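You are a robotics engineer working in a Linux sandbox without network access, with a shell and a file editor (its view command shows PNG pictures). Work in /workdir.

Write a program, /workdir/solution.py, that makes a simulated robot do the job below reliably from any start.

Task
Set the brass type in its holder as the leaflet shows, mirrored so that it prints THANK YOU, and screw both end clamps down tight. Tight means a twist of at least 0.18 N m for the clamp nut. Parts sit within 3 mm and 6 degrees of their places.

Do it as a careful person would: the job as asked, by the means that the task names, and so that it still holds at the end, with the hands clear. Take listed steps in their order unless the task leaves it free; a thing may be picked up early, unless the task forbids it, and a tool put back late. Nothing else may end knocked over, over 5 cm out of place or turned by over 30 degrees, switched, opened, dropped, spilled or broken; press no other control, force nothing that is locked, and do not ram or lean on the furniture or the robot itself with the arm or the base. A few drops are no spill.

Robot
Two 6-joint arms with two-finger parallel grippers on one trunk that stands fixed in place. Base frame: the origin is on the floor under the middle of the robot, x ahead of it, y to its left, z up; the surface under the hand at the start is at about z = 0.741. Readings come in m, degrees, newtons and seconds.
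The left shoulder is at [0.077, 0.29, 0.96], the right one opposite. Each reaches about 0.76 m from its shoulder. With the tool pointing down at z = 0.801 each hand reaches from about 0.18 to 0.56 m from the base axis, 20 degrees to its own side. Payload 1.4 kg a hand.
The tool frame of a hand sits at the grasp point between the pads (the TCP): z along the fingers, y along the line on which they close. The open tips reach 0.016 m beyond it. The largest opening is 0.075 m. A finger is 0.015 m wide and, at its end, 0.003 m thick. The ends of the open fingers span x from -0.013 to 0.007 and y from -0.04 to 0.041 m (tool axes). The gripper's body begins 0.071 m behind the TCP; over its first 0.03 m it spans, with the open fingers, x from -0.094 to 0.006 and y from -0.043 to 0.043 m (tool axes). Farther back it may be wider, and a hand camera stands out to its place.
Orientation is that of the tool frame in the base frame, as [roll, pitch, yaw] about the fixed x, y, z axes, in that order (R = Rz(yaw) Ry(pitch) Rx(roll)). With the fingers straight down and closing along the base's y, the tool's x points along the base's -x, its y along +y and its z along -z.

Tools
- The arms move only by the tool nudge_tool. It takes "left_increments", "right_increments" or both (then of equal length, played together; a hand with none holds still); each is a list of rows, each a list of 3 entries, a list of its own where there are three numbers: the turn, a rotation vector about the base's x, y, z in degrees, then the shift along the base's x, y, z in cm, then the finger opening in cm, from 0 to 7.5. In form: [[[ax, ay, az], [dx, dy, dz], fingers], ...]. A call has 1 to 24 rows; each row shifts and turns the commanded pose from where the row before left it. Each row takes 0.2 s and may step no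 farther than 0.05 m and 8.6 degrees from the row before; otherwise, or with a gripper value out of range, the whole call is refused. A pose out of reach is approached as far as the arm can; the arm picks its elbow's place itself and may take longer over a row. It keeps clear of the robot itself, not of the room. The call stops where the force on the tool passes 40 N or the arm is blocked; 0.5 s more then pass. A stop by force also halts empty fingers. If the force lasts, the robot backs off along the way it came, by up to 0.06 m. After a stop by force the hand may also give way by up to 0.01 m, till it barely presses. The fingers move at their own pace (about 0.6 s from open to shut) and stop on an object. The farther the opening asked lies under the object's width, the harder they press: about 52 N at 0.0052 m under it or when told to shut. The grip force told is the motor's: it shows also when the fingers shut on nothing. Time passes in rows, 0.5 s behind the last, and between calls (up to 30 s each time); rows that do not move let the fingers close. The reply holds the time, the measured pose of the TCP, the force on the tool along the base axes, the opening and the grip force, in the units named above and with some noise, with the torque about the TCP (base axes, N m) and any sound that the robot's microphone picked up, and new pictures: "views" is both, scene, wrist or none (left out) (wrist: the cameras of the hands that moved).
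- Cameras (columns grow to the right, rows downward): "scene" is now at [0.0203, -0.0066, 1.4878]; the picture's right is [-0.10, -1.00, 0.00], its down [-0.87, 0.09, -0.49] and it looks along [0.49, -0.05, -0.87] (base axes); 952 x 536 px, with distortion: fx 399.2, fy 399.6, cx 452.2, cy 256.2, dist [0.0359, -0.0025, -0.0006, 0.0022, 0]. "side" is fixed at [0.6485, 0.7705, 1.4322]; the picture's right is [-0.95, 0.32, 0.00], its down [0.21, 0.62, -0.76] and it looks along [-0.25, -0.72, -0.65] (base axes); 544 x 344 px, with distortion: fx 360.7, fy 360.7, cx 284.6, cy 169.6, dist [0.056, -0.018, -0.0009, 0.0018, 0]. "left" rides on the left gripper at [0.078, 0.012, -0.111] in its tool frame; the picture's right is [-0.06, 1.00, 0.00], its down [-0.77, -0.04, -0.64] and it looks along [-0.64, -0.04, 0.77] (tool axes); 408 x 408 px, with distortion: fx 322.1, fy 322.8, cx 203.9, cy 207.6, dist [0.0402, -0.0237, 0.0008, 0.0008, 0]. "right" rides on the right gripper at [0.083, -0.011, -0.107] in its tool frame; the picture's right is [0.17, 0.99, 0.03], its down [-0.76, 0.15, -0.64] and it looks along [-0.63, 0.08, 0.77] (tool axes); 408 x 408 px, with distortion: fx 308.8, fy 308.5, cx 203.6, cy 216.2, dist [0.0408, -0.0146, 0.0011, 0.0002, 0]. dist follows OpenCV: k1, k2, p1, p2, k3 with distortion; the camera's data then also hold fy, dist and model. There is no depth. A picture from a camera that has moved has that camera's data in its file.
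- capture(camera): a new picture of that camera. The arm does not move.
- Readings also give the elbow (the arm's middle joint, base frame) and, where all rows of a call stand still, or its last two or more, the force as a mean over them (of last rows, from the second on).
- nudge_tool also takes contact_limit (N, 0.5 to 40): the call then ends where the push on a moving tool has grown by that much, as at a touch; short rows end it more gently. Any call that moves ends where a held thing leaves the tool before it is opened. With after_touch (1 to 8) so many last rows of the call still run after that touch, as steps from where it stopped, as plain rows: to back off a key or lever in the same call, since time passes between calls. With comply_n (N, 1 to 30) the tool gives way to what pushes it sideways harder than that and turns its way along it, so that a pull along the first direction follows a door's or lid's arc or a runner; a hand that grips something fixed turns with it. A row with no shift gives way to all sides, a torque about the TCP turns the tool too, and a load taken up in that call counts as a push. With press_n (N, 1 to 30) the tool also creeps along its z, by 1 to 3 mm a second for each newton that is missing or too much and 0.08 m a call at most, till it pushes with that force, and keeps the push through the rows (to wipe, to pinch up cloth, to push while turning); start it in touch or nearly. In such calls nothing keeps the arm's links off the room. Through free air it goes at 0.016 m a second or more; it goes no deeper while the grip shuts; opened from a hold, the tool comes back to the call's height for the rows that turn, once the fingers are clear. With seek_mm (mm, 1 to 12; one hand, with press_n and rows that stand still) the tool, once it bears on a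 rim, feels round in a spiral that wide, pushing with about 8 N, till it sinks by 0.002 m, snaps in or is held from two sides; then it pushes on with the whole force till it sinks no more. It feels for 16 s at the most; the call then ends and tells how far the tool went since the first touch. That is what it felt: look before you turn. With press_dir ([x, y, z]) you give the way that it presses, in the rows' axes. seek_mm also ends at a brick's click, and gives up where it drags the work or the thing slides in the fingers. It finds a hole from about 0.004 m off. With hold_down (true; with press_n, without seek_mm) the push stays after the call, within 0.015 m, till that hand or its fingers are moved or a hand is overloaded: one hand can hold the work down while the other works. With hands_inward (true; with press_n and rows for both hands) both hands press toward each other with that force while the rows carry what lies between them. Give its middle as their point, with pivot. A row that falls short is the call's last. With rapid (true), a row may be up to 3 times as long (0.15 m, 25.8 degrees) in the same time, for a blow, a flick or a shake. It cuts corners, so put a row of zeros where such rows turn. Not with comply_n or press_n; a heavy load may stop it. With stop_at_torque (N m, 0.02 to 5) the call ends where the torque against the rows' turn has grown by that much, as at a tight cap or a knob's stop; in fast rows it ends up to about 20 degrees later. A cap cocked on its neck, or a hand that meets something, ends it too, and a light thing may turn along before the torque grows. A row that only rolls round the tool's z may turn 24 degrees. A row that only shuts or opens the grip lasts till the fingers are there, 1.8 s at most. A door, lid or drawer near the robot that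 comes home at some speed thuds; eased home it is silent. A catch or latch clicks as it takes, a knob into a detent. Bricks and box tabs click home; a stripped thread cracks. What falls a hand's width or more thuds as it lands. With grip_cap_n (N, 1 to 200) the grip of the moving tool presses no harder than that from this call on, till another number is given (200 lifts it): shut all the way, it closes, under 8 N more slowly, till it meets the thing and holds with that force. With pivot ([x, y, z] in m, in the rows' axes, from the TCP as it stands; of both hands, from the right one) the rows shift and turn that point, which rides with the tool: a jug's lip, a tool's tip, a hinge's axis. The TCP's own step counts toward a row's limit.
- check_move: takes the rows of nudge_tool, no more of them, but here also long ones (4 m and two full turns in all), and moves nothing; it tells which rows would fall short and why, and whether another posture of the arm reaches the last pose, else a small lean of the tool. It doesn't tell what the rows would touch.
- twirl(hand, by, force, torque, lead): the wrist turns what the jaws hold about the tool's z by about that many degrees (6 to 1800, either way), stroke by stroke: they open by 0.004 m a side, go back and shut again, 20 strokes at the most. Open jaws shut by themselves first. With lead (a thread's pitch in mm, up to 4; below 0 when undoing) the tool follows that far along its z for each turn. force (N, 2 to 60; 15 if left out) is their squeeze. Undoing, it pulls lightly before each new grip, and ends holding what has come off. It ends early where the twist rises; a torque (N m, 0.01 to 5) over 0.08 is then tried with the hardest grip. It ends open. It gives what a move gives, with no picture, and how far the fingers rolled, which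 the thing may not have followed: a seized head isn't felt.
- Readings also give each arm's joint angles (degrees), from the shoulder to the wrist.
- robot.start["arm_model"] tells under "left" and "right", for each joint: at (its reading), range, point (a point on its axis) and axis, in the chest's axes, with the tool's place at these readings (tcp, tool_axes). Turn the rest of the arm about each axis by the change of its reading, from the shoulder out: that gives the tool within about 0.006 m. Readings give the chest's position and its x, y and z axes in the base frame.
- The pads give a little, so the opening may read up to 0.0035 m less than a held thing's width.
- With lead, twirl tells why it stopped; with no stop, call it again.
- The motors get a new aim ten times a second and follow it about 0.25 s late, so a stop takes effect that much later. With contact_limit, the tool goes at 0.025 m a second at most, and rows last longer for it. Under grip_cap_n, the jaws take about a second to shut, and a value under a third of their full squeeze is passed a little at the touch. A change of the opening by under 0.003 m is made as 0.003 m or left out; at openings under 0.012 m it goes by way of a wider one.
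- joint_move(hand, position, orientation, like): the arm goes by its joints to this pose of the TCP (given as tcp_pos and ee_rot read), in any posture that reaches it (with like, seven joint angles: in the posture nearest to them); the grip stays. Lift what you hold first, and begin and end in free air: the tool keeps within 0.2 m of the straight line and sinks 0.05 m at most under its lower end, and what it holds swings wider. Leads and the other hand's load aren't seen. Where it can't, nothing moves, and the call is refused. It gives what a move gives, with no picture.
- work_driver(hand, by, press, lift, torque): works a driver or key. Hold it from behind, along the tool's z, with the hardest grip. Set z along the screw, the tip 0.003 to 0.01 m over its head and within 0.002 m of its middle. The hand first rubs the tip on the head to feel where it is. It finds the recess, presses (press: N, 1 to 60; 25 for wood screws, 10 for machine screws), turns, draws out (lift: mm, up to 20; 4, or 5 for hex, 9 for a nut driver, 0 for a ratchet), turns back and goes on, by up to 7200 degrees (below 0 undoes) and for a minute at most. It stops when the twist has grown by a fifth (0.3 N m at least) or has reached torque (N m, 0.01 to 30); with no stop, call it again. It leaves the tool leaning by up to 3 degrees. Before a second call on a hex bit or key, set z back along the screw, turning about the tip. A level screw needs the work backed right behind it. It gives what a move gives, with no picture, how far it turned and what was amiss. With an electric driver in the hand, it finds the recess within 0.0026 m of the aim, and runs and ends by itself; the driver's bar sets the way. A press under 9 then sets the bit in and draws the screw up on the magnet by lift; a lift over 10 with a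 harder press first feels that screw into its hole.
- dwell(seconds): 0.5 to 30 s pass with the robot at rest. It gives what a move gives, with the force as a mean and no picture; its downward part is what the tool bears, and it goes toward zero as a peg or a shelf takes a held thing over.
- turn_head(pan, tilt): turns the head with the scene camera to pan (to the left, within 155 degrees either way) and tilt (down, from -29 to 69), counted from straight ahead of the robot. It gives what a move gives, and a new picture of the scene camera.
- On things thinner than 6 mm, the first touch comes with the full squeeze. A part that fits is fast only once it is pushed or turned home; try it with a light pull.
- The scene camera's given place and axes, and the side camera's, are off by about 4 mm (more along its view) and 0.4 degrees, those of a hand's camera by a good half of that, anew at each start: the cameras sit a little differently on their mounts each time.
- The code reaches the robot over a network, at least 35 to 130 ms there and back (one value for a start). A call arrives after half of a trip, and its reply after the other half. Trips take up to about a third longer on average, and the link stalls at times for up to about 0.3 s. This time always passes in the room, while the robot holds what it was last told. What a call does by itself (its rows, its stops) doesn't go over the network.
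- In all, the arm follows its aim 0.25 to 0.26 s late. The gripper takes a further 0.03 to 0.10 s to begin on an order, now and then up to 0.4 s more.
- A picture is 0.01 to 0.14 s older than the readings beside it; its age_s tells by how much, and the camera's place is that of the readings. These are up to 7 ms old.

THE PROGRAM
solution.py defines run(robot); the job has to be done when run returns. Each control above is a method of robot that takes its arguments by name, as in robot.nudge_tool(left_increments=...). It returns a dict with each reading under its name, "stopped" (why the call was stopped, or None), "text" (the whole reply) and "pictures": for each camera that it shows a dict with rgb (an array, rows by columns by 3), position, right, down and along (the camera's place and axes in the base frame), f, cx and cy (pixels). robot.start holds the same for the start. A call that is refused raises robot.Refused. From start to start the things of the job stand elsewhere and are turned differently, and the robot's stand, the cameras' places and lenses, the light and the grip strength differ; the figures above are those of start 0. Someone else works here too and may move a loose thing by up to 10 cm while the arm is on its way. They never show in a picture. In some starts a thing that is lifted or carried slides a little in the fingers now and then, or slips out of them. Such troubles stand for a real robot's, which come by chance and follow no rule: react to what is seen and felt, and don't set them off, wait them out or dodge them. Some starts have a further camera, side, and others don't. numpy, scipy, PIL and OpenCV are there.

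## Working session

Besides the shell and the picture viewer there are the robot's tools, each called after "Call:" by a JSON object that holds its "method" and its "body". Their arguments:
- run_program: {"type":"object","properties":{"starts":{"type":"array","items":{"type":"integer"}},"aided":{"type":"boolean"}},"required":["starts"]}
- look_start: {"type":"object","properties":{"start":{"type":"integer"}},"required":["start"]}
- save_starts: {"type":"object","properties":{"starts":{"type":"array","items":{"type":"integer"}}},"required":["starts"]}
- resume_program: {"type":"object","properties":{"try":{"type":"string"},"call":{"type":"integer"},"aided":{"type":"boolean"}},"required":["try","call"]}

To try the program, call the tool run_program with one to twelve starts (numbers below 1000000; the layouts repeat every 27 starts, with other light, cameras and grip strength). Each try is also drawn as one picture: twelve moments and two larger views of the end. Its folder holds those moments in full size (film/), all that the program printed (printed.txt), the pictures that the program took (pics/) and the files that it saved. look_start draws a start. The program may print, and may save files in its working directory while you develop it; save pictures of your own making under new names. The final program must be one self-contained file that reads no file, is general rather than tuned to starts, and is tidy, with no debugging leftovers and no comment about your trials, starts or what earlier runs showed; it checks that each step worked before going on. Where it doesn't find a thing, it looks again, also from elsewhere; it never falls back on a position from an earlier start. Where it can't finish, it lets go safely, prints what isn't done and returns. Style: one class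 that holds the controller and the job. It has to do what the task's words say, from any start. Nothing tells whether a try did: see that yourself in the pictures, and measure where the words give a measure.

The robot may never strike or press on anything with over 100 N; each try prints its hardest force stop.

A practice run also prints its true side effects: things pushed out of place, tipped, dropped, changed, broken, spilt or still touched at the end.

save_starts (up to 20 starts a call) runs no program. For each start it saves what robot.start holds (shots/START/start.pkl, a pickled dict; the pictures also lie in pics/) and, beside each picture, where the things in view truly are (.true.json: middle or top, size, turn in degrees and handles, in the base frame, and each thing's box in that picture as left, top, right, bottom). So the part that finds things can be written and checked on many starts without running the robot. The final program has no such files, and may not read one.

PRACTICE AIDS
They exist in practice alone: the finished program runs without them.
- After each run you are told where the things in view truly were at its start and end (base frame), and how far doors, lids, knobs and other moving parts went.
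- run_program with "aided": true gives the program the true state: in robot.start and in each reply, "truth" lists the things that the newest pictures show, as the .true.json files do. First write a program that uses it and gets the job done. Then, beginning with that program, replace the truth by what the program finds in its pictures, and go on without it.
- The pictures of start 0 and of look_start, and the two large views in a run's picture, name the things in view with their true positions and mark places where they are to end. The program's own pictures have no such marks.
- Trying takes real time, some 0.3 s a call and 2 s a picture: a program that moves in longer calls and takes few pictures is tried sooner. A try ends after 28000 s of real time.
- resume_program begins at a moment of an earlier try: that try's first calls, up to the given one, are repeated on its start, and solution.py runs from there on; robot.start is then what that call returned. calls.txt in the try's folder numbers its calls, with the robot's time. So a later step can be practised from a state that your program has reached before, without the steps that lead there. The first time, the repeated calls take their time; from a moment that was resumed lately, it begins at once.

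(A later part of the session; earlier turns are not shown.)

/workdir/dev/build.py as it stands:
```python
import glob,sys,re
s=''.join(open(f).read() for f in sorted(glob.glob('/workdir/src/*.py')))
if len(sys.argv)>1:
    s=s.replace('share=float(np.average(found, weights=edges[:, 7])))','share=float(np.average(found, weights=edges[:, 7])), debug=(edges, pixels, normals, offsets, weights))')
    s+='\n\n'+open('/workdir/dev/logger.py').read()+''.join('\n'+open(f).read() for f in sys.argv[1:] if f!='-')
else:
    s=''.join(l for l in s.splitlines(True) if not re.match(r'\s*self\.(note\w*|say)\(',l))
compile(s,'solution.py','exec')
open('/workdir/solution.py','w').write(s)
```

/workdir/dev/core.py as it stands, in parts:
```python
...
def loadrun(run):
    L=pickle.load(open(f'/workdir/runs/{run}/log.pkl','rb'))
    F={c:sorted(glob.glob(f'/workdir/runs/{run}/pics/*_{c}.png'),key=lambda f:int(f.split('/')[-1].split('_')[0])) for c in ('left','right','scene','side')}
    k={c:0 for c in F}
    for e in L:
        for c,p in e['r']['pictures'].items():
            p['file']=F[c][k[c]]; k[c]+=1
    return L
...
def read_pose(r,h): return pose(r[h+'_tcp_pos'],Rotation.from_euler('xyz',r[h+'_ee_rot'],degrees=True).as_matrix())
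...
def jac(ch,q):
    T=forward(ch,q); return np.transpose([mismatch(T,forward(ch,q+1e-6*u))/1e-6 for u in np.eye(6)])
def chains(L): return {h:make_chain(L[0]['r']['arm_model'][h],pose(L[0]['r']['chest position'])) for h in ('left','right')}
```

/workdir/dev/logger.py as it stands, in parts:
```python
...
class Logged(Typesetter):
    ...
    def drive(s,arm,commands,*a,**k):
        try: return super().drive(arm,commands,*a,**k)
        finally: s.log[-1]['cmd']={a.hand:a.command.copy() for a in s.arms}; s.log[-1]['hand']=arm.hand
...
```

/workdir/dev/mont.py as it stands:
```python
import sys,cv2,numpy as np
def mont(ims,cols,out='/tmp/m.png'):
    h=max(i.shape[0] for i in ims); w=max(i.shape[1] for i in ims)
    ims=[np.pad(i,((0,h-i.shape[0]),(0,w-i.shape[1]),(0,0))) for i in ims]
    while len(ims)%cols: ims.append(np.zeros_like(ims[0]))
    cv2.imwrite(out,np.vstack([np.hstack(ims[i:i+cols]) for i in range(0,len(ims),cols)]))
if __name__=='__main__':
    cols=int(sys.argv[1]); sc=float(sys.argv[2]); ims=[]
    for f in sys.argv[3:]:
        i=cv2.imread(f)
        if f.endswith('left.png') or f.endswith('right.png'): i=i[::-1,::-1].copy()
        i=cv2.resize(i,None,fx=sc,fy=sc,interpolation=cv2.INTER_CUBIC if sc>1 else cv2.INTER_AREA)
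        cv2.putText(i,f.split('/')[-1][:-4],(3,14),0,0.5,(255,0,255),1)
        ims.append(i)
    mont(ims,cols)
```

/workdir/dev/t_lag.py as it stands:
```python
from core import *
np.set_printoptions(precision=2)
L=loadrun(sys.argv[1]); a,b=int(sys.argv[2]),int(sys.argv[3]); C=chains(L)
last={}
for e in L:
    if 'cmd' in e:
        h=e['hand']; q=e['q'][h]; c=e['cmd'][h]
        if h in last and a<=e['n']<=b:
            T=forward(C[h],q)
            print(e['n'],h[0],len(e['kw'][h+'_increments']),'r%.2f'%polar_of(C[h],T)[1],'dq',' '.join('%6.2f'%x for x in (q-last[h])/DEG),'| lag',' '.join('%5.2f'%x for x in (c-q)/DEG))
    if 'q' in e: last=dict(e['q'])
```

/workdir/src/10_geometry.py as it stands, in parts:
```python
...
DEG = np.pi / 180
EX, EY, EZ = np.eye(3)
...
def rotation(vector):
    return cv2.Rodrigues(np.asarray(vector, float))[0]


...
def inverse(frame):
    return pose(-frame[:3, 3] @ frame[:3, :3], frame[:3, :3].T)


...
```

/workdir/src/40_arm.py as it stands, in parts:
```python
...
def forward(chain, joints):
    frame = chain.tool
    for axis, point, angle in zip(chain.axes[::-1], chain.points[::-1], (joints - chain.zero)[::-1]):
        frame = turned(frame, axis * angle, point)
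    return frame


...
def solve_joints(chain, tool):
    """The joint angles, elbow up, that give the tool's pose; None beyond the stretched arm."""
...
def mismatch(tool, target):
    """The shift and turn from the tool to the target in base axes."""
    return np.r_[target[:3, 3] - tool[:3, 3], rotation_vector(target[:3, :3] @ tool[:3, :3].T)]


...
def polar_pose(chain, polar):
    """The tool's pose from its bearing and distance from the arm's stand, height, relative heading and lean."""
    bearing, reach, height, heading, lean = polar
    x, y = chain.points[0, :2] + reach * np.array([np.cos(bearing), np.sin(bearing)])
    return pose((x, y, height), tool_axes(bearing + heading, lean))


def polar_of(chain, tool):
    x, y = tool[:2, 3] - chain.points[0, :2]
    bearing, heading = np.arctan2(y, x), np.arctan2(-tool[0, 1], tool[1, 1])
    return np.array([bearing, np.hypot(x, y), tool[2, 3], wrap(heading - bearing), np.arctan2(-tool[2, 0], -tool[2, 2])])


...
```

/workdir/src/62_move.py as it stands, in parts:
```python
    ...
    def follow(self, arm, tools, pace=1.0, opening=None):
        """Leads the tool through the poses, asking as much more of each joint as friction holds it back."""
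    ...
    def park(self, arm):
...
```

Call:
{"method": "run_program", "body": {"starts": [2,5], "aided": true}}

```text
start 2: the program ran to its end; ended at 138 s after 44 calls; force stops 0; side effects: none; picture: runs/014_start2/film.png
truly, at the start (base frame, m): letter t type middle [0.328, -0.044, 0.753], turned 154.0 degrees; letter h type middle [0.581, 0.067, 0.753], turned 82.0 degrees; letter a type middle [0.425, -0.025, 0.753], turned -116.0 degrees; letter n type middle [0.61, -0.333, 0.753], turned -32.0 degrees; letter k type middle [0.437, -0.252, 0.753], turned -79.0 degrees; heart type middle [0.556, -0.146, 0.753], turned 53.0 degrees; letter y type middle [0.403, 0.05, 0.753], turned -108.0 degrees; letter o type middle [0.335, 0.004, 0.753], turned 135.0 degrees; letter u type middle [0.625, -0.171, 0.753], turned 36.0 degrees; end clamp middle [0.348, -0.296, 0.747], turned 103.0 degrees; end clamp middle [0.505, 0.29, 0.747], turned 108.0 degrees; clamp nut middle [0.607, -0.396, 0.747], turned 67.0 degrees; clamp nut middle [0.529, -0.283, 0.747], turned -168.0 degrees
truly, at the end (base frame, m): letter t type middle [0.328, -0.044, 0.753], turned 154.0 degrees; letter h type middle [0.581, 0.067, 0.753], turned 82.0 degrees; letter a type middle [0.425, -0.025, 0.753], turned -116.0 degrees; letter n type middle [0.61, -0.333, 0.753], turned -32.0 degrees; letter k type middle [0.437, -0.252, 0.753], turned -79.0 degrees; heart type middle [0.556, -0.146, 0.753], turned 53.0 degrees; letter y type middle [0.403, 0.05, 0.753], turned -108.0 degrees; letter o type middle [0.335, 0.004, 0.753], turned 135.0 degrees; letter u type middle [0.625, -0.171, 0.753], turned 36.0 degrees; end clamp middle [0.348, -0.296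, 0.747], turned 103.0 degrees; end clamp middle [0.505, 0.29, 0.747], turned 108.0 degrees; clamp nut middle [0.607, -0.396, 0.747], turned 67.0 degrees; clamp nut middle [0.529, -0.283, 0.747], turned -168.0 degrees; proof card middle [0.767, -0.226, 0.848], turned -94.0 degrees; leaflet middle [0.748, 0.23, 0.874], turned -92.0 degrees
Traceback (most recent call last):
  File "solution.py", line 1505, in run
    try: j.work()
         ~~~~~~^^
  File "solution.py", line 1520, in work
    s.drive(arm,[arm.command+x*(q-arm.command) for x in u])
                                ~^~~~~~~~~~~~
TypeError: unsupported operand type(s) for -: 'NoneType' and 'float'

calls 44 pics 4 t 138 real 68 cpu 1

start 5: the program ran to its end; ended at 137 s after 44 calls; force stops 0; side effects: none; picture: runs/014_start5/film.png
truly, at the start (base frame, m): letter t type middle [0.428, 0.29, 0.755], turned -108.0 degrees; letter h type middle [0.579, 0.085, 0.755], turned -30.0 degrees; letter a type middle [0.618, 0.33, 0.755], turned 156.0 degrees; letter n type middle [0.536, 0.253, 0.755], turned -135.0 degrees; letter k type middle [0.599, -0.009, 0.755], turned -172.0 degrees; heart type middle [0.538, 0.118, 0.755], turned -149.0 degrees; letter y type middle [0.365, -0.189, 0.755], turned 24.0 degrees; letter o type middle [0.554, 0.186, 0.755], turned -176.0 degrees; letter u type middle [0.333, 0.074, 0.755], turned 95.0 degrees; end clamp middle [0.481, -0.163, 0.749], turned -145.0 degrees; end clamp middle [0.388, 0.182, 0.749], turned 175.0 degrees; clamp nut middle [0.556, -0.273, 0.75], turned 131.0 degrees; clamp nut middle [0.602, -0.128, 0.75], turned 23.0 degrees
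truly, at the end (base frame, m): letter t type middle [0.428, 0.29, 0.755], turned -108.0 degrees; letter h type middle [0.579, 0.085, 0.755], turned -30.0 degrees; letter a type middle [0.618, 0.33, 0.755], turned 156.0 degrees; letter n type middle [0.536, 0.253, 0.755], turned -135.0 degrees; letter k type middle [0.599, -0.009, 0.755], turned -172.0 degrees; heart type middle [0.538, 0.118, 0.755], turned -149.0 degrees; letter y type middle [0.365, -0.189, 0.755], turned 24.0 degrees; letter o type middle [0.554, 0.186, 0.755], turned -176.0 degrees; letter u type middle [0.333, 0.074, 0.755], turned 95.0 degrees; end clamp middle [0.481, -0.163, 0.749], turned -145.0 degrees; end clamp middle [0.388, 0.182, 0.749], turned 175.0 degrees; clamp nut middle [0.556, -0.273, 0.75], turned 131.0 degrees; clamp nut middle [0.602, -0.128, 0.75], turned 23.0 degrees; proof card middle [0.786, -0.16, 0.85], turned -78.0 degrees; glitter jar middle [0.749, -0.427, 0.772], turned -121.0 degrees
Traceback (most recent call last):
  File "solution.py", line 1505, in run
    try: j.work()
         ~~~~~~^^
  File "solution.py", line 1520, in work
    s.drive(arm,[arm.command+x*(q-arm.command) for x in u])
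                                ~^~~~~~~~~~~~
TypeError: unsupported operand type(s) for -: 'NoneType' and 'float'

calls 44 pics 4 t 137 real 69 cpu 1
```

```bash
cd /workdir/dev && python3 t_lag.py 014_start2 7 44; python3 t_lag.py 014_start5 31 44
```

```text
7 r 6 r0.43 dq  -0.33  -1.43   0.07   2.19   0.34   0.46 | lag -0.50 -1.08 -0.15  0.52  0.21  0.07
8 r 6 r0.45 dq   0.00   4.05  -8.33   2.61  -0.09   0.28 | lag -0.22  0.97 -0.86  0.59 -0.65  0.10
9 r 6 r0.44 dq  -0.71  -3.42   7.54  -3.16   0.44  -0.69 | lag -0.43 -1.27  0.74 -0.76  0.47 -0.01
10 r 6 r0.43 dq   1.03  -0.38   1.45  -0.42   0.15   1.01 | lag  0.46 -0.74  0.11  0.39  0.08  0.21
11 r 6 r0.44 dq  -0.66  -0.02  -3.47   2.05  -0.01  -0.93 | lag -0.56  0.26 -0.56  0.49 -0.10 -0.52
12 r 6 r0.43 dq   1.17  -0.98   3.86  -3.04  -0.49   1.73 | lag  0.45 -1.19  0.70 -0.78 -0.27  0.43
13 r 6 r0.43 dq  -0.83  -1.61   1.78  -0.42   1.38  -1.78 | lag -0.52 -1.10  0.28  0.44  0.29 -0.70
14 r 6 r0.43 dq  -0.63   0.07  -0.03   0.36  -0.08  -1.68 | lag -0.33 -0.19  0.06 -0.14  0.15 -0.14
15 r 6 r0.43 dq   0.71  -0.04   0.05  -0.68  -1.09   1.90 | lag  0.49 -0.43 -0.52 -0.16 -0.55  0.44
16 r 12 r0.45 dq  -0.24   6.26 -11.07   6.54   0.09  -0.17 | lag -0.45  0.97 -1.08  0.75  0.33 -0.12
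17 r 12 r0.45 dq   1.06   0.17  -0.38  -0.36   0.61  -0.00 | lag  0.30  0.17 -0.06  0.01  0.18 -0.21
18 r 12 r0.45 dq  -2.34  -0.52   1.47   0.49  -0.69  -3.00 | lag -0.60 -1.06  0.41  0.23 -0.42 -0.26
19 r 12 r0.44 dq   0.00  -0.19   2.93  -2.25  -0.37   0.16 | lag -0.20 -0.51 -0.36  0.29 -0.44  0.19
20 r 12 r0.43 dq   2.14  -3.94   6.83  -4.84   0.75   3.42 | lag  0.55 -1.32  0.97 -1.05  0.44  0.29
21 r 12 r0.45 dq  -0.14   2.96  -9.71   6.14   0.01  -1.41 | lag -0.48  0.95 -0.99  0.66 -0.17 -0.48
22 r 12 r0.45 dq  -1.81   1.81  -0.57  -0.22  -0.67  -0.57 | lag -0.52  1.02 -0.10 -0.14 -0.54 -0.31
23 r 12 r0.44 dq   0.00  -1.28   4.65  -2.36   0.35  -0.31 | lag -0.04 -1.20  0.51 -0.55  0.49 -0.19
24 r 12 r0.44 dq   1.76  -0.15  -1.74   1.08  -0.11   1.93 | lag  0.51 -0.80 -0.44  0.27  0.02 -0.04
25 r 12 r0.42 dq  -0.88  -3.26   7.96  -4.07  -0.39  -1.19 | lag -0.39 -0.95  0.22 -0.33 -0.09 -0.07
26 r 12 r0.45 dq   0.40   2.91 -10.18   4.09   0.78   2.16 | lag  0.50  1.07 -1.24  0.76  0.28  0.43
27 r 12 r0.44 dq   0.00   0.10   5.58  -3.86  -0.45  -2.36 | lag -0.53 -0.22 -0.15  0.02 -0.62 -0.78
28 r 23 r0.44 dq   0.50  -0.81   1.09  -0.69   0.17   0.55 | lag  0.58 -1.04  0.15 -0.15  0.38  0.56
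29 r 23 r0.45 dq  -1.35   0.44  -3.04   1.31  -0.49   0.12 | lag -0.40  0.59 -0.35  0.17 -0.40 -0.09
30 r 23 r0.43 dq   0.15  -2.39   6.75  -2.72   0.12   1.23 | lag  0.66 -1.55  0.97 -0.83  0.34  0.60
31 r 23 r0.44 dq   0.55   1.73  -7.03   4.60   0.03   0.43 | lag  0.49  1.15 -1.42  1.08  0.04  0.05
32 r 23 r0.44 dq   1.77  -0.51   1.41   0.33   0.46   0.14 | lag  0.59 -1.10  0.32 -0.14  0.42  0.17
33 r 23 r0.44 dq  -0.42   0.02   3.03  -3.71   1.06  -1.28 | lag -0.46 -0.13  0.47 -0.45  0.34 -0.30
34 r 23 r0.44 dq  -1.53  -0.04  -0.77  -0.49  -1.62  -0.95 | lag -0.62  0.15 -0.40  0.11 -0.75 -0.58
35 r 23 r0.45 dq  -0.31   1.25  -6.96   6.46   1.00  -0.02 | lag -0.39  0.72 -0.74  0.48  0.45 -0.01
36 r 23 r0.44 dq   1.11   0.09   7.00  -6.03  -0.49   1.27 | lag  0.45 -1.09  0.55 -0.32 -0.33  0.21
37 r 23 r0.43 dq  -0.11  -2.96   1.77   1.09   0.53  -0.34 | lag -0.53 -1.12  0.29  0.77  0.29 -0.29
38 r 23 r0.45 dq   0.00   3.62  -8.69   4.28   0.04  -0.31 | lag  0.28  1.11 -1.19  0.92  0.21 -0.28
39 r 23 r0.43 dq   1.47  -3.50   8.36  -4.78  -0.02   2.38 | lag  0.43 -1.24  0.81 -0.85 -0.14  0.50
41 r 1 r0.54 dq   0.06   0.02  -0.06   0.05   0.06  -0.01 | lag  0.53  1.45 -2.18  1.00  0.72  0.48
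42 r 6 r0.52 dq   0.00  -9.56  19.29  -8.80   0.72   0.88 | lag  0.10 -1.34  0.90 -0.72  0.65  0.62
43 r 6 r0.53 dq   0.30   2.86  -4.83   1.07   0.17  -0.45 | lag  0.54  1.28 -1.54  0.98  0.38 -0.28
44 r 6 r0.52 dq  -0.05  -2.49   7.05  -3.58  -0.15   0.61 | lag -0.49 -1.55  1.29 -0.98 -0.29  0.18
31 r 23 r0.45 dq   0.51   2.51  -8.30   5.61  -0.07   0.25 | lag  0.36  0.92 -0.89  0.72 -0.16  0.13
32 r 23 r0.44 dq   1.85  -1.00   2.34  -0.25   0.39   0.26 | lag  0.38 -0.84 -0.07  0.08  0.30  0.13
33 r 23 r0.44 dq  -0.69   0.15   3.02  -3.81   0.65  -1.26 | lag -0.40  0.00  0.08 -0.12  0.63 -0.36
34 r 23 r0.44 dq  -1.54  -0.07  -0.88  -0.07  -1.36  -1.12 | lag -0.56  0.31 -0.68  0.02 -0.71 -0.46
35 r 23 r0.45 dq  -0.26   1.49  -7.18   6.14   1.15   0.10 | lag -0.37  0.63 -0.81  0.71  0.34 -0.01
36 r 23 r0.44 dq   1.24  -0.19   7.04  -5.93  -0.26   1.24 | lag  0.35 -0.89  0.44 -0.19 -0.68  0.24
37 r 23 r0.43 dq  -0.22  -3.14   2.06   1.29   0.27  -0.24 | lag -0.53 -0.74 -0.10  0.70  0.21 -0.36
38 r 23 r0.45 dq   0.00   4.07  -9.55   4.93  -0.00  -0.17 | lag  0.29  1.03 -0.74  0.19  0.17 -0.49
39 r 23 r0.43 dq   1.49  -3.85   9.26  -5.98   0.01   2.26 | lag  0.40 -0.96  0.36 -0.37 -0.21  0.40
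41 r 1 r0.54 dq   0.02  -0.03   0.04  -0.05  -0.01  -0.09 | lag  0.22  0.78 -2.96  1.36  0.68  0.40
42 r 6 r0.52 dq  -0.48 -10.14  18.63  -8.47   0.61   0.93 | lag  0.24 -1.46  0.86 -0.73  0.71  0.49
43 r 6 r0.53 dq   0.63   4.36  -8.60   3.28   0.05  -0.45 | lag  0.35 -0.34  2.18 -1.24  0.56 -0.41
44 r 6 r0.52 dq  -0.36  -4.03  10.61  -5.74  -0.08   0.19 | lag -0.36 -1.62  1.45 -1.03 -0.18  0.48
```

```bash
cd /workdir/dev && cat > t_lag2.py <<'E'
from core import *
np.set_printoptions(precision=2)
L=loadrun(sys.argv[1]); a,b=int(sys.argv[2]),int(sys.argv[3]); C=chains(L)
last={}
for e in L:
    if 'cmd' in e:
        h=e['hand']; q=e['q'][h]; c=e['cmd'][h]
        if h in last and a<=e['n']<=b:
            J=jac(C[h],q); tau=-J.T@np.r_[e['r'][h+'_force'],e['r'][h+'_wrist_torque']]
            print(e['n'],'dq',' '.join('%6.2f'%x for x in (q-last[h])/DEG),'| lag',' '.join('%5.2f'%x for x in (c-q)/DEG),'| tau',' '.join('%5.2f'%x for x in tau))
    if 'q' in e: last=dict(e['q'])
E
python3 t_lag2.py 014_start2 16 39; python3 - <<'E'
from core import *
L=loadrun('014_start2'); print(L[30]['r']['text']); print(L[0]['r']['arm_model']['right'])
E
```

```text
16 dq  -0.24   6.26 -11.07   6.54   0.09  -0.17 | lag -0.45  0.97 -1.08  0.75  0.33 -0.12 | tau -0.32 -1.16 -2.11 -1.51  0.14 -0.30
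17 dq   1.06   0.17  -0.38  -0.36   0.61  -0.00 | lag  0.30  0.17 -0.06  0.01  0.18 -0.21 | tau  0.73  0.59  0.75  0.43 -0.24  0.05
18 dq  -2.34  -0.52   1.47   0.49  -0.69  -3.00 | lag -0.60 -1.06  0.41  0.23 -0.42 -0.26 | tau -0.20  0.60  1.54  1.26  0.05  0.19
19 dq   0.00  -0.19   2.93  -2.25  -0.37   0.16 | lag -0.20 -0.51 -0.36  0.29 -0.44  0.19 | tau  0.09  0.87  1.98  1.51 -0.10  0.32
20 dq   2.14  -3.94   6.83  -4.84   0.75   3.42 | lag  0.55 -1.32  0.97 -1.05  0.44  0.29 | tau  0.51  0.32  1.51  1.26 -0.19  0.27
21 dq  -0.14   2.96  -9.71   6.14   0.01  -1.41 | lag -0.48  0.95 -0.99  0.66 -0.17 -0.48 | tau -0.30 -0.94 -1.62 -1.09  0.10 -0.21
22 dq  -1.81   1.81  -0.57  -0.22  -0.67  -0.57 | lag -0.52  1.02 -0.10 -0.14 -0.54 -0.31 | tau -0.50  0.02 -0.27 -0.32  0.17 -0.13
23 dq   0.00  -1.28   4.65  -2.36   0.35  -0.31 | lag -0.04 -1.20  0.51 -0.55  0.49 -0.19 | tau -0.08  0.41  1.79  1.55  0.07  0.25
24 dq   1.76  -0.15  -1.74   1.08  -0.11   1.93 | lag  0.51 -0.80 -0.44  0.27  0.02 -0.04 | tau  0.26 -0.82 -0.83 -0.33 -0.10 -0.01
25 dq  -0.88  -3.26   7.96  -4.07  -0.39  -1.19 | lag -0.39 -0.95  0.22 -0.33 -0.09 -0.07 | tau -0.64  0.57  1.69  1.30  0.28  0.20
26 dq   0.40   2.91 -10.18   4.09   0.78   2.16 | lag  0.50  1.07 -1.24  0.76  0.28  0.43 | tau  0.08 -0.81 -1.77 -1.35 -0.02 -0.18
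27 dq   0.00   0.10   5.58  -3.86  -0.45  -2.36 | lag -0.53 -0.22 -0.15  0.02 -0.62 -0.78 | tau -0.37  0.46  1.28  0.98  0.17  0.09
28 dq   0.50  -0.81   1.09  -0.69   0.17   0.55 | lag  0.58 -1.04  0.15 -0.15  0.38  0.56 | tau  0.55  0.58  1.44  1.10 -0.21  0.25
29 dq  -1.35   0.44  -3.04   1.31  -0.49   0.12 | lag -0.40  0.59 -0.35  0.17 -0.40 -0.09 | tau -0.29 -0.41 -1.04 -0.81  0.08 -0.15
30 dq   0.15  -2.39   6.75  -2.72   0.12   1.23 | lag  0.66 -1.55  0.97 -0.83  0.34  0.60 | tau  0.23  0.54  1.45  1.09 -0.12  0.24
31 dq   0.55   1.73  -7.03   4.60   0.03   0.43 | lag  0.49  1.15 -1.42  1.08  0.04  0.05 | tau  0.18 -1.04 -2.10 -1.51 -0.12 -0.22
32 dq   1.77  -0.51   1.41   0.33   0.46   0.14 | lag  0.59 -1.10  0.32 -0.14  0.42  0.17 | tau  0.59  0.82  1.84  1.36 -0.22  0.31
33 dq  -0.42   0.02   3.03  -3.71   1.06  -1.28 | lag -0.46 -0.13  0.47 -0.45  0.34 -0.30 | tau -0.62  0.91  1.22  0.64  0.25  0.08
34 dq  -1.53  -0.04  -0.77  -0.49  -1.62  -0.95 | lag -0.62  0.15 -0.40  0.11 -0.75 -0.58 | tau -0.35 -0.47 -1.33 -1.03  0.12 -0.20
35 dq  -0.31   1.25  -6.96   6.46   1.00  -0.02 | lag -0.39  0.72 -0.74  0.48  0.45 -0.01 | tau -0.21 -0.79 -1.96 -1.56  0.12 -0.28
36 dq   1.11   0.09   7.00  -6.03  -0.49   1.27 | lag  0.45 -1.09  0.55 -0.32 -0.33  0.21 | tau  0.50  0.45  1.47  1.17 -0.22  0.20
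37 dq  -0.11  -2.96   1.77   1.09   0.53  -0.34 | lag -0.53 -1.12  0.29  0.77  0.29 -0.29 | tau -0.57  0.53  1.86  1.56  0.22  0.25
38 dq   0.00   3.62  -8.69   4.28   0.04  -0.31 | lag  0.28  1.11 -1.19  0.92  0.21 -0.28 | tau -0.01 -0.67 -1.86 -1.51  0.02 -0.25
39 dq   1.47  -3.50   8.36  -4.78  -0.02   2.38 | lag  0.43 -1.24  0.81 -0.85 -0.14  0.50 | tau  0.19  0.80  2.14  1.66 -0.07  0.32
t: 79.7
left_tcp_pos: [0.2988, 0.471, 0.9999]
left_ee_rot: [179.4, 0.6, -150.2]
left_force: [-4.2, -2.5, -2.6]
left_mean force: [-3.87, -2.25, -2.25]
left_wrist_torque: [0.1, 0.01, -0.04]
left_width: 0.0749
left_finger_force: 0.0
left_joint angles: [-34.5, 14.0, 0.0, 84.2, 81.2, 90.6, -4.8]
left_elbow: [0.1291, 0.347, 1.2158]
right_tcp_pos: [0.4649, -0.1552, 0.8455]
right_ee_rot: [179.3, 15.4, -81.7]
right_force: [4.5, 0.9, 0.1]
right_mean force: [5.73, 1.05, -0.7]
right_wrist_torque: [-0.02, 0.02, 0.05]
right_width: 0.0749
right_finger_force: 0.0
right_joint angles: [19.4, 39.3, 0.0, 81.3, 57.1, 74.7, -78.7]
right_elbow: [0.2371, -0.2381, 1.1639]
right joints allow a turn about the tool's z of: [200.0, -30.0]
chest position: [-0.0, -0.0, 0.9601]
chest axes: [[1.0, 0.0, 0.0], [0.0, 1.0, 0.0], [0.0, 0.0, 1.0]]
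head pan, tilt: [-3.5, 59.0]
{'at': [9.44, 4.21, 0.0, 97.67, 77.78, 89.49, 9.48], 'range': [[-148.0, 173.0], [-88.0, 118.0], [0.0, 0.0], [2.0, 175.0], [-88.0, 88.0], [2.0, 178.0], [-118.0, 118.0]], 'point': [[0.06, -0.3, -0.0409], [0.0797, -0.2967, 0.0], [0.0797, -0.2967, 0.0], [0.0988, -0.2935, 0.2633], [0.3475, -0.2521, 0.2716], [0.3869, -0.2456, 0.1978], [0.3481, -0.2517, 0.1623]], 'axis': [[0.0, 0.0, 1.0], [-0.1641, 0.9864, 0.0], [0.0, 0.0, 0.0], [-0.1641, 0.9864, 0.0], [-0.1641, 0.9864, 0.0], [-0.9864, -0.1641, -0.006], [0.0045, 0.0098, -0.9999]], 'slides': [False, False, False, False, False, False, False], 'tcp': [0.3047, -0.2504, 0.0311], 'tool_axes': [[-1.0, 0.0007, -0.0045], [0.0006, 1.0, 0.0098], [0.0045, 0.0098, -0.9999]]}
```

```bash
cd /workdir && cat > dev/e5.py <<'E'
class E5(Logged):
    def work(s):
        arm=s.arms[1]
        for a in s.arms: s.park(a)
        P=np.array([20*DEG,.43,0.86,80*DEG,15*DEG])
        s.follow(arm,[polar_pose(arm.chain,P)])
        for d,n in (((0,4e-4,0,0,0),36),((0,0,-4e-4,0,0),30),((0,0,0,.15*DEG,0),16)):
            P=polar_of(arm.chain,forward(arm.chain,arm.command)); T0=forward(arm.chain,arm.command)
            rel=inverse(polar_pose(arm.chain,P))@T0
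            for k in range(n):
                P=P+d; s.drive(arm,[solve_joints(arm.chain,polar_pose(arm.chain,P)@rel)])
JOB=E5
E
python3 dev/build.py dev/e5.py
```

```text
(no output)
```

Call:
{"method": "run_program", "body": {"starts": [2], "aided": true}}

```text
start 2: the program ran to its end; ended at 71 s after 85 calls; force stops 0; side effects: none; picture: runs/015_start2/film.png
truly, at the start (base frame, m): letter t type middle [0.328, -0.044, 0.753], turned 154.0 degrees; letter h type middle [0.581, 0.067, 0.753], turned 82.0 degrees; letter a type middle [0.425, -0.025, 0.753], turned -116.0 degrees; letter n type middle [0.61, -0.333, 0.753], turned -32.0 degrees; letter k type middle [0.437, -0.252, 0.753], turned -79.0 degrees; heart type middle [0.556, -0.146, 0.753], turned 53.0 degrees; letter y type middle [0.403, 0.05, 0.753], turned -108.0 degrees; letter o type middle [0.335, 0.004, 0.753], turned 135.0 degrees; letter u type middle [0.625, -0.171, 0.753], turned 36.0 degrees; end clamp middle [0.348, -0.296, 0.747], turned 103.0 degrees; end clamp middle [0.505, 0.29, 0.747], turned 108.0 degrees; clamp nut middle [0.607, -0.396, 0.747], turned 67.0 degrees; clamp nut middle [0.529, -0.283, 0.747], turned -168.0 degrees
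truly, at the end (base frame, m): letter t type middle [0.328, -0.044, 0.753], turned 154.0 degrees; letter h type middle [0.581, 0.067, 0.753], turned 82.0 degrees; letter a type middle [0.425, -0.025, 0.753], turned -116.0 degrees; letter n type middle [0.61, -0.333, 0.753], turned -32.0 degrees; letter k type middle [0.437, -0.252, 0.753], turned -79.0 degrees; heart type middle [0.556, -0.146, 0.753], turned 53.0 degrees; letter y type middle [0.403, 0.05, 0.753], turned -108.0 degrees; letter o type middle [0.335, 0.004, 0.753], turned 135.0 degrees; letter u type middle [0.625, -0.171, 0.753], turned 36.0 degrees; end clamp middle [0.348, -0.296, 0.747], turned 103.0 degrees; end clamp middle [0.505, 0.29, 0.747], turned 108.0 degrees; clamp nut middle [0.607, -0.396, 0.747], turned 67.0 degrees; clamp nut middle [0.529, -0.283, 0.747], turned -168.0 degrees; proof card middle [0.767, -0.226, 0.848], turned -94.0 degrees
calls 85 pics 4 t 70 real 40 cpu 1
```

```bash
cd /workdir/dev && python3 t_lag.py 015_start2 7 100 | cut -c1-3,16-
```

```text
7 r  0.00   0.00   0.00   0.00   0.00   0.00 | lag  0.50  0.82 -0.78 -0.29 -0.42 -0.10
8 r  0.01   0.07  -0.28  -0.11   0.05   0.11 | lag  0.48  0.84 -0.66 -0.12 -0.48 -0.21
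9 r  0.00   0.14  -0.14   0.00  -0.00  -0.01 | lag  0.48  0.80 -0.67 -0.06 -0.48 -0.20
10    0.00   0.13  -0.11  -0.01   0.00   0.01 | lag  0.48  0.76 -0.71  0.02 -0.48 -0.21
11    0.00   0.12  -0.36   0.04  -0.07  -0.05 | lag  0.48  0.74 -0.51  0.03 -0.41 -0.16
12    0.00   0.10  -0.15   0.15  -0.02  -0.03 | lag  0.48  0.73 -0.52 -0.05 -0.39 -0.13
13    0.00   0.15  -0.25  -0.11   0.04   0.06 | lag  0.48  0.67 -0.43  0.12 -0.43 -0.19
14    0.00   0.00   0.00   0.00   0.00   0.00 | lag  0.48  0.76 -0.58  0.18 -0.43 -0.19
15    0.00   0.26  -0.29   0.03  -0.00  -0.00 | lag  0.48  0.60 -0.45  0.21 -0.43 -0.19
16    0.00   0.02  -0.05   0.04  -0.00  -0.00 | lag  0.48  0.68 -0.56  0.24 -0.43 -0.18
17    0.00   0.16  -0.30   0.06   0.01  -0.10 | lag  0.49  0.61 -0.42  0.24 -0.44 -0.09
18    0.03   0.20  -0.31   0.12  -0.00  -0.04 | lag  0.45  0.51 -0.27  0.19 -0.44 -0.04
19    0.00   0.04  -0.09   0.05  -0.00  -0.01 | lag  0.45  0.56 -0.34  0.20 -0.44 -0.03
20    0.00  -0.10  -0.06   0.06   0.02   0.04 | lag  0.45  0.76 -0.44  0.21 -0.45 -0.07
21    0.00   0.00   0.00   0.00   0.00   0.00 | lag  0.45  0.85 -0.60  0.27 -0.45 -0.07
22    0.00   0.37  -0.55   0.29  -0.02  -0.03 | lag  0.45  0.58 -0.21  0.05 -0.44 -0.04
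23    0.00  -0.01  -0.01   0.02   0.00   0.00 | lag  0.45  0.68 -0.35  0.10 -0.44 -0.04
24    0.00   0.00   0.00   0.00   0.00   0.00 | lag  0.45  0.77 -0.52  0.16 -0.44 -0.04
25    0.00   0.27  -0.31   0.05  -0.00  -0.03 | lag  0.45  0.60 -0.37  0.18 -0.44 -0.01
26    0.00   0.00   0.00   0.00   0.00   0.00 | lag  0.45  0.70 -0.53  0.25 -0.44 -0.01
27    0.00   0.00   0.00   0.00   0.00   0.00 | lag  0.46  0.79 -0.69  0.31 -0.44 -0.01
28    0.00   0.32  -0.52   0.19   0.00   0.02 | lag  0.46  0.57 -0.34  0.19 -0.44 -0.03
29    0.00   0.00   0.00   0.00   0.00   0.00 | lag  0.46  0.66 -0.50  0.25 -0.44 -0.03
30    0.00   0.21  -0.33   0.12   0.00   0.00 | lag  0.46  0.55 -0.33  0.20 -0.44 -0.03
31    0.00   0.02  -0.05   0.04  -0.00  -0.00 | lag  0.46  0.63 -0.44  0.23 -0.44 -0.02
32    0.00   0.00   0.00   0.00   0.00   0.00 | lag  0.46  0.72 -0.60  0.30 -0.44 -0.02
33    0.00   0.15  -0.26   0.12  -0.00  -0.04 | lag  0.46  0.67 -0.51  0.25 -0.43  0.02
34    0.00   0.00   0.00   0.00   0.00   0.00 | lag  0.46  0.76 -0.67  0.31 -0.43  0.02
35    0.00   0.20  -0.58   0.36   0.00   0.05 | lag  0.46  0.65 -0.26  0.02 -0.44 -0.02
36    0.00   0.32  -0.39   0.20  -0.02  -0.14 | lag  0.46  0.43 -0.04 -0.11 -0.41  0.12
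37    0.00  -0.10   0.19  -0.21   0.02   0.11 | lag  0.46  0.62 -0.39  0.18 -0.43  0.01
38    0.00   0.16  -0.28   0.12  -0.00  -0.03 | lag  0.46  0.56 -0.28  0.12 -0.43  0.05
39    0.00   0.16  -0.29   0.13   0.00   0.01 | lag  0.46  0.50 -0.16  0.06 -0.43  0.04
40    0.00   0.02  -0.05   0.06  -0.00  -0.08 | lag  0.45  0.50 -0.05 -0.07 -0.43  0.11
41    0.00   0.04  -0.02  -0.02   0.00   0.01 | lag  0.45  0.48  0.03 -0.13 -0.43  0.10
42    0.00   0.00   0.00   0.00   0.00   0.00 | lag  0.45  0.50  0.09 -0.21 -0.43  0.10
43    0.00   0.00   0.00   0.00   0.00   0.00 | lag  0.45  0.52  0.14 -0.28 -0.43  0.10
44    0.00  -0.01   0.11  -0.13   0.01   0.11 | lag  0.45  0.56  0.09 -0.23 -0.44 -0.00
45    0.00   0.01  -0.01   0.03  -0.00  -0.10 | lag  0.45  0.57  0.16 -0.34 -0.43  0.10
46    0.00   0.00   0.00   0.00   0.00   0.00 | lag  0.45  0.59  0.21 -0.42 -0.43  0.10
47    0.00   0.00   0.00   0.00   0.00   0.00 | lag  0.45  0.61  0.27 -0.50 -0.43  0.10
48    0.00   0.12  -0.05   0.01  -0.01   0.06 | lag  0.45  0.51  0.37 -0.58 -0.42  0.04
49    0.00   0.00   0.00   0.00   0.00   0.00 | lag  0.45  0.54  0.42 -0.66 -0.42  0.04
50    0.00   0.00   0.00   0.00   0.00   0.00 | lag  0.45  0.56  0.48 -0.73 -0.42  0.04
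51    0.00  -0.01   0.14  -0.21   0.01  -0.07 | lag  0.45  0.60  0.39 -0.61 -0.43  0.11
52    0.00   0.00   0.00   0.00   0.00   0.00 | lag  0.45  0.62  0.45 -0.68 -0.43  0.11
53    0.00   0.06   0.04  -0.01  -0.01   0.04 | lag  0.45  0.58  0.46 -0.75 -0.42  0.07
54    0.00   0.00   0.00   0.00   0.00   0.00 | lag  0.45  0.61  0.51 -0.82 -0.42  0.07
55    0.00   0.04  -0.06  -0.05   0.01  -0.07 | lag  0.45  0.59  0.63 -0.85 -0.43  0.13
56    0.00   0.00   0.00   0.00   0.00   0.00 | lag  0.45  0.62  0.68 -0.92 -0.43  0.13
57    0.00  -0.04   0.09  -0.27   0.04   0.12 | lag  0.45  0.68  0.65 -0.73 -0.47  0.02
58    0.00   0.00   0.00   0.00   0.00   0.00 | lag  0.45  0.70  0.70 -0.80 -0.47  0.02
59    0.00   0.11  -0.03   0.03  -0.02  -0.08 | lag  0.45  0.61  0.78 -0.91 -0.45  0.10
60    0.00   0.11  -0.00  -0.11   0.00   0.03 | lag  0.45  0.53  0.84 -0.88 -0.45  0.07
61    0.00   0.01   0.02  -0.11   0.02  -0.02 | lag  0.45  0.55  0.87 -0.84 -0.46  0.09
62    0.00   0.00   0.00   0.00   0.00   0.00 | lag  0.45  0.57  0.92 -0.92 -0.46  0.09
63    0.00  -0.05   0.27  -0.31   0.01  -0.03 | lag  0.45  0.64  0.70 -0.68 -0.48  0.12
64    0.00   0.10   0.06  -0.06  -0.02   0.01 | lag  0.45  0.57  0.70 -0.69 -0.46  0.11
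65    0.00  -0.00  -0.04   0.05  -0.00  -0.03 | lag  0.45  0.59  0.79 -0.82 -0.46  0.14
66    0.00   0.00   0.00   0.00   0.00   0.00 | lag  0.45  0.62  0.84 -0.90 -0.46  0.14
67    0.00   0.00   0.00   0.00   0.00   0.00 | lag  0.45  0.64  0.89 -0.97 -0.46  0.14
68    0.00   0.10   0.20  -0.20  -0.02  -0.01 | lag  0.45  0.57  0.74 -0.85 -0.44  0.15
69    0.00  -0.10   0.12  -0.12   0.02   0.02 | lag  0.45  0.69  0.67 -0.80 -0.46  0.14
70    0.00   0.08   0.10  -0.19   0.00   0.07 | lag  0.45  0.62  0.55 -0.55 -0.47 -0.09
71    0.00   0.00   0.00   0.00   0.00   0.00 | lag  0.45  0.64  0.53 -0.50 -0.48 -0.25
72    0.00   0.00   0.00   0.00   0.00   0.00 | lag  0.45  0.65  0.50 -0.45 -0.48 -0.40
73    0.00   0.00   0.00   0.00   0.00   0.00 | lag  0.45  0.66  0.48 -0.40 -0.49 -0.56
74    0.00   0.09   0.24  -0.08  -0.05  -0.62 | lag  0.45  0.59  0.22 -0.27 -0.45 -0.09
75    0.00   0.00   0.00   0.00   0.00   0.00 | lag  0.45  0.60  0.19 -0.22 -0.45 -0.24
76    0.00   0.00   0.00   0.00   0.00   0.00 | lag  0.45  0.62  0.17 -0.17 -0.46 -0.40
77    0.00  -0.07   0.20  -0.08  -0.21  -0.64 | lag  0.45  0.70 -0.05 -0.03 -0.25  0.09
78    0.00   0.02  -0.04   0.02  -0.00  -0.00 | lag  0.45  0.69 -0.04 -0.00 -0.26 -0.06
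79    0.00  -0.01   0.04  -0.05   0.00   0.06 | lag  0.45  0.72 -0.10  0.10 -0.27 -0.28
80    0.00   0.00   0.00   0.00   0.00   0.00 | lag  0.45  0.73 -0.13  0.15 -0.27 -0.43
81    0.00  -0.01   0.07   0.00  -0.01  -0.60 | lag  0.45  0.76 -0.22  0.20 -0.26  0.01
82    0.00   0.02  -0.04   0.02  -0.00  -0.00 | lag  0.45  0.75 -0.21  0.23 -0.27 -0.14
83    0.00   0.00   0.00   0.00   0.00   0.00 | lag  0.45  0.76 -0.23  0.28 -0.27 -0.30
84    0.00   0.00   0.00   0.00   0.00   0.00 | lag  0.45  0.78 -0.25  0.33 -0.28 -0.45
85    0.00   0.23  -0.09   0.50  -0.09  -0.65 | lag  0.45  0.55 -0.19 -0.11 -0.19  0.04
```

```bash
cd /workdir/dev && cat > t_ik.py <<'E'
from core import *
np.set_printoptions(precision=2)
L=loadrun('015_start2'); ch=chains(L)['right']; h='right'
prev=None
for e in L[6:]:
    T=read_pose(e['r'],h); C=forward(ch,e['cmd'][h]); R=rotation(-20*DEG*EZ)
    m=mismatch(T,C); d=mismatch(prev,T) if prev is not None else m*0; prev=T
    if e['n']%1==0 and (e['n']<36 or e['n']>55): print(e['n'],'move',(R@d[:3]*1e3).round(1),'err',(R@m[:3]*1e3).round(1),(R@m[3:]/DEG).round(2),e['r'][h+'_joint angles'][1:])
E
python3 t_ik.py
```

```text
6 move [0. 0. 0.] err [ 3.6  3.7 -2.5] [ 0.42 -0.27  0.44] [37.9, 0.0, 80.2, 59.7, 75.3, -79.8]
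7 move [0. 0. 0.] err [ 4.   3.7 -2.5] [ 0.42 -0.27  0.44] [37.9, 0.0, 80.2, 59.7, 75.3, -79.8]
8 move [1.7 0.1 0.7] err [ 2.7  3.6 -3.2] [0.47 0.01 0.52] [38.0, 0.0, 79.8, 59.7, 75.3, -79.8]
9 move [ 0.5 -0.1 -0.4] err [ 2.6  3.7 -2.8] [0.47 0.01 0.52] [38.2, 0.0, 79.7, 59.7, 75.3, -79.9]
10 move [ 0.4  0.1 -0.4] err [ 2.6  3.6 -2.4] [0.47 0.01 0.52] [38.3, 0.0, 79.6, 59.7, 75.3, -79.9]
11 move [1.6 0.2 0.7] err [ 1.4  3.5 -3.1] [0.4  0.22 0.47] [38.4, 0.0, 79.3, 59.7, 75.3, -79.9]
12 move [ 0.   0.  -0.1] err [ 1.8  3.5 -3. ] [0.39 0.12 0.45] [38.4, 0.0, 79.3, 59.7, 75.3, -79.9]
13 move [ 1.5 -0.   0. ] err [ 0.7  3.5 -3. ] [0.42 0.31 0.5 ] [38.7, 0.0, 78.9, 59.7, 75.3, -79.9]
14 move [0. 0. 0.] err [ 1.1  3.5 -3. ] [0.42 0.31 0.5 ] [38.7, 0.0, 78.9, 59.7, 75.3, -79.9]
15 move [ 0.9 -0.  -0.6] err [ 0.6  3.5 -2.4] [0.42 0.31 0.5 ] [38.9, 0.0, 78.6, 59.7, 75.3, -79.9]
16 move [ 0.1 -0.   0.1] err [ 0.9  3.5 -2.5] [0.42 0.31 0.5 ] [38.9, 0.0, 78.6, 59.7, 75.3, -79.9]
17 move [ 1.1 -0.2  0.1] err [ 0.2  3.7 -2.6] [0.43 0.41 0.43] [39.1, 0.0, 78.2, 59.8, 75.3, -80.0]
18 move [ 0.8  0.5 -0.1] err [-0.2  3.3 -2.5] [0.43 0.41 0.33] [39.2, 0.0, 78.1, 59.8, 75.3, -79.9]
19 move [ 0.2 -0.1  0.1] err [-0.   3.4 -2.6] [0.43 0.41 0.33] [39.2, 0.0, 78.0, 59.8, 75.3, -79.9]
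20 move [0.2 0.  1. ] err [ 0.2  3.3 -3.6] [0.45 0.51 0.35] [39.2, 0.0, 77.8, 60.1, 75.3, -80.0]
21 move [0. 0. 0.] err [ 0.6  3.3 -3.6] [0.45 0.51 0.35] [39.2, 0.0, 77.8, 60.1, 75.3, -79.9]
22 move [ 1.1  0.  -0.3] err [-0.1  3.3 -3.3] [0.43 0.41 0.33] [39.6, 0.0, 77.3, 60.2, 75.3, -80.0]
23 move [0.  0.  0.1] err [ 0.3  3.3 -3.4] [0.43 0.41 0.33] [39.6, 0.0, 77.3, 60.3, 75.3, -80.0]
24 move [0. 0. 0.] err [ 0.7  3.3 -3.4] [0.43 0.41 0.33] [39.6, 0.0, 77.3, 60.3, 75.3, -80.0]
25 move [ 1.  -0.2 -0.6] err [ 0.1  3.6 -2.8] [0.43 0.41 0.33] [39.9, 0.0, 76.8, 60.5, 75.3, -80.0]
26 move [0. 0. 0.] err [ 0.5  3.6 -2.8] [0.43 0.41 0.33] [39.9, 0.0, 76.8, 60.5, 75.3, -80.0]
27 move [0. 0. 0.] err [ 0.9  3.6 -2.8] [0.43 0.41 0.33] [39.9, 0.0, 76.8, 60.5, 75.3, -80.0]
28 move [ 1.3  0.2 -0.1] err [-0.   3.4 -2.7] [0.43 0.41 0.33] [40.1, 0.0, 76.4, 60.6, 75.3, -80.0]
29 move [0. 0. 0.] err [ 0.4  3.4 -2.7] [0.43 0.41 0.33] [40.1, 0.0, 76.4, 60.6, 75.3, -80.0]
30 move [ 0.9  0.  -0.1] err [-0.1  3.4 -2.6] [0.43 0.41 0.33] [40.4, 0.0, 76.0, 60.8, 75.3, -80.0]
31 move [ 0.1 -0.   0.1] err [ 0.2  3.5 -2.7] [0.43 0.41 0.33] [40.4, 0.0, 76.0, 60.7, 75.3, -80.0]
32 move [0. 0. 0.] err [ 0.6  3.5 -2.7] [0.43 0.41 0.33] [40.4, 0.0, 76.0, 60.7, 75.3, -80.0]
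33 move [ 0.6 -0.3  0. ] err [ 0.4  3.8 -2.7] [0.43 0.41 0.33] [40.6, 0.0, 75.7, 60.9, 75.3, -80.1]
34 move [0. 0. 0.] err [ 0.8  3.8 -2.7] [0.43 0.41 0.33] [40.6, 0.0, 75.7, 60.9, 75.3, -80.1]
35 move [1.1 0.3 1. ] err [ 0.1  3.5 -3.7] [0.43 0.41 0.33] [40.7, 0.0, 75.2, 61.2, 75.3, -80.0]
56 move [0. 0. 0.] err [-0.9  3.9 -7.5] [0.43 0.41 0.23] [41.6, 0.0, 74.5, 61.2, 75.3, -80.1]
57 move [ 0.7  0.4 -0.1] err [-1.6  3.5 -7.8] [0.46 0.6  0.28] [41.6, 0.0, 74.5, 60.9, 75.3, -80.1]
58 move [0. 0. 0.] err [-1.6  3.5 -8.2] [0.46 0.6  0.28] [41.6, 0.0, 74.5, 60.9, 75.3, -80.1]
59 move [-0.1 -0.4 -0.7] err [-1.4  3.9 -7.9] [0.45 0.51 0.25] [41.7, 0.0, 74.5, 60.9, 75.3, -80.1]
60 move [ 0.3  0.2 -0.8] err [-1.7  3.7 -7.5] [0.45 0.51 0.25] [41.7, 0.0, 74.5, 60.8, 75.3, -80.1]
61 move [ 0.4 -0.4 -0.1] err [-2.1  4.  -7.8] [0.46 0.6  0.28] [41.7, 0.0, 74.6, 60.7, 75.3, -80.1]
62 move [0. 0. 0.] err [-2.1  4.  -8.2] [0.46 0.6  0.28] [41.7, 0.0, 74.6, 60.7, 75.3, -80.1]
63 move [ 0.   0.3 -0.8] err [-2.1  3.7 -7.8] [0.48 0.7  0.2 ] [41.7, 0.0, 74.8, 60.4, 75.3, -80.1]
64 move [-0.2  0.3 -1. ] err [-1.9  3.4 -7.2] [0.46 0.6  0.18] [41.8, 0.0, 74.9, 60.3, 75.3, -80.1]
65 move [ 0.  -0.2  0.2] err [-2.   3.6 -7.8] [0.46 0.6  0.18] [41.8, 0.0, 74.9, 60.3, 75.3, -80.1]
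66 move [0. 0. 0.] err [-2.   3.6 -8.2] [0.46 0.6  0.18] [41.8, 0.0, 74.9, 60.3, 75.3, -80.1]
67 move [0. 0. 0.] err [-2.   3.6 -8.6] [0.46 0.6  0.18] [41.8, 0.0, 74.9, 60.3, 75.3, -80.1]
68 move [-0.4  0.1 -1.6] err [-1.6  3.5 -7.4] [0.45 0.51 0.15] [41.8, 0.0, 75.2, 60.0, 75.3, -80.1]
69 move [ 0.1 -0.1  0.2] err [-1.6  3.6 -8. ] [0.46 0.6  0.18] [41.8, 0.0, 75.2, 60.0, 75.3, -80.1]
70 move [ 0.1 -0.3 -1. ] err [-1.8  3.8 -7. ] [0.46 0.6  0.43] [41.9, 0.0, 75.2, 59.9, 75.3, -80.1]
71 move [0. 0. 0.] err [-1.8  3.8 -7. ] [0.46 0.6  0.58] [41.9, 0.0, 75.2, 59.9, 75.3, -80.1]
72 move [0. 0. 0.] err [-1.8  3.8 -7. ] [0.46 0.6  0.73] [41.9, 0.0, 75.2, 59.9, 75.3, -80.1]
73 move [0. 0. 0.] err [-1.8  3.8 -7. ] [0.46 0.6  0.88] [41.9, 0.0, 75.2, 59.9, 75.3, -80.1]
74 move [-0.7  0.2 -1.7] err [-1.1  3.6 -5.3] [0.44 0.51 0.4 ] [41.9, 0.0, 75.6, 59.7, 75.3, -80.7]
75 move [0. 0. 0.] err [-1.1  3.6 -5.3] [0.44 0.51 0.55] [41.9, 0.0, 75.6, 59.7, 75.3, -80.7]
76 move [0. 0. 0.] err [-1.1  3.6 -5.3] [0.44 0.51 0.7 ] [41.9, 0.0, 75.6, 59.7, 75.3, -80.7]
77 move [-0.1  0.1 -0.3] err [-1.   3.5 -5. ] [0.25 0.64 0.28] [41.9, 0.0, 75.7, 59.7, 75.0, -81.4]
78 move [ 0.1 -0.   0. ] err [-1.1  3.5 -5. ] [0.25 0.64 0.43] [41.9, 0.0, 75.7, 59.7, 75.0, -81.4]
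79 move [-0.1  0.4 -0.1] err [-1.1  3.1 -4.9] [0.25 0.64 0.58] [41.9, 0.0, 75.7, 59.7, 75.0, -81.4]
80 move [0. 0. 0.] err [-1.1  3.1 -4.9] [0.25 0.64 0.73] [41.9, 0.0, 75.7, 59.7, 75.0, -81.4]
81 move [ 0.1 -0.  -0.2] err [-1.2  3.1 -4.7] [0.26 0.74 0.31] [41.9, 0.0, 75.7, 59.7, 75.0, -81.9]
82 move [ 0.1 -0.   0. ] err [-1.3  3.1 -4.7] [0.26 0.74 0.46] [41.9, 0.0, 75.7, 59.7, 75.0, -81.9]
83 move [0. 0. 0.] err [-1.3  3.1 -4.7] [0.26 0.74 0.61] [41.9, 0.0, 75.7, 59.7, 75.0, -81.9]
84 move [0. 0. 0.] err [-1.3  3.1 -4.7] [0.26 0.74 0.76] [41.9, 0.0, 75.7, 59.7, 75.0, -81.9]
85 move [-1.6  0.2 -1.4] err [ 0.4  3.  -3.3] [0.19 0.26 0.27] [42.1, 0.0, 75.7, 60.2, 74.9, -82.5]
```

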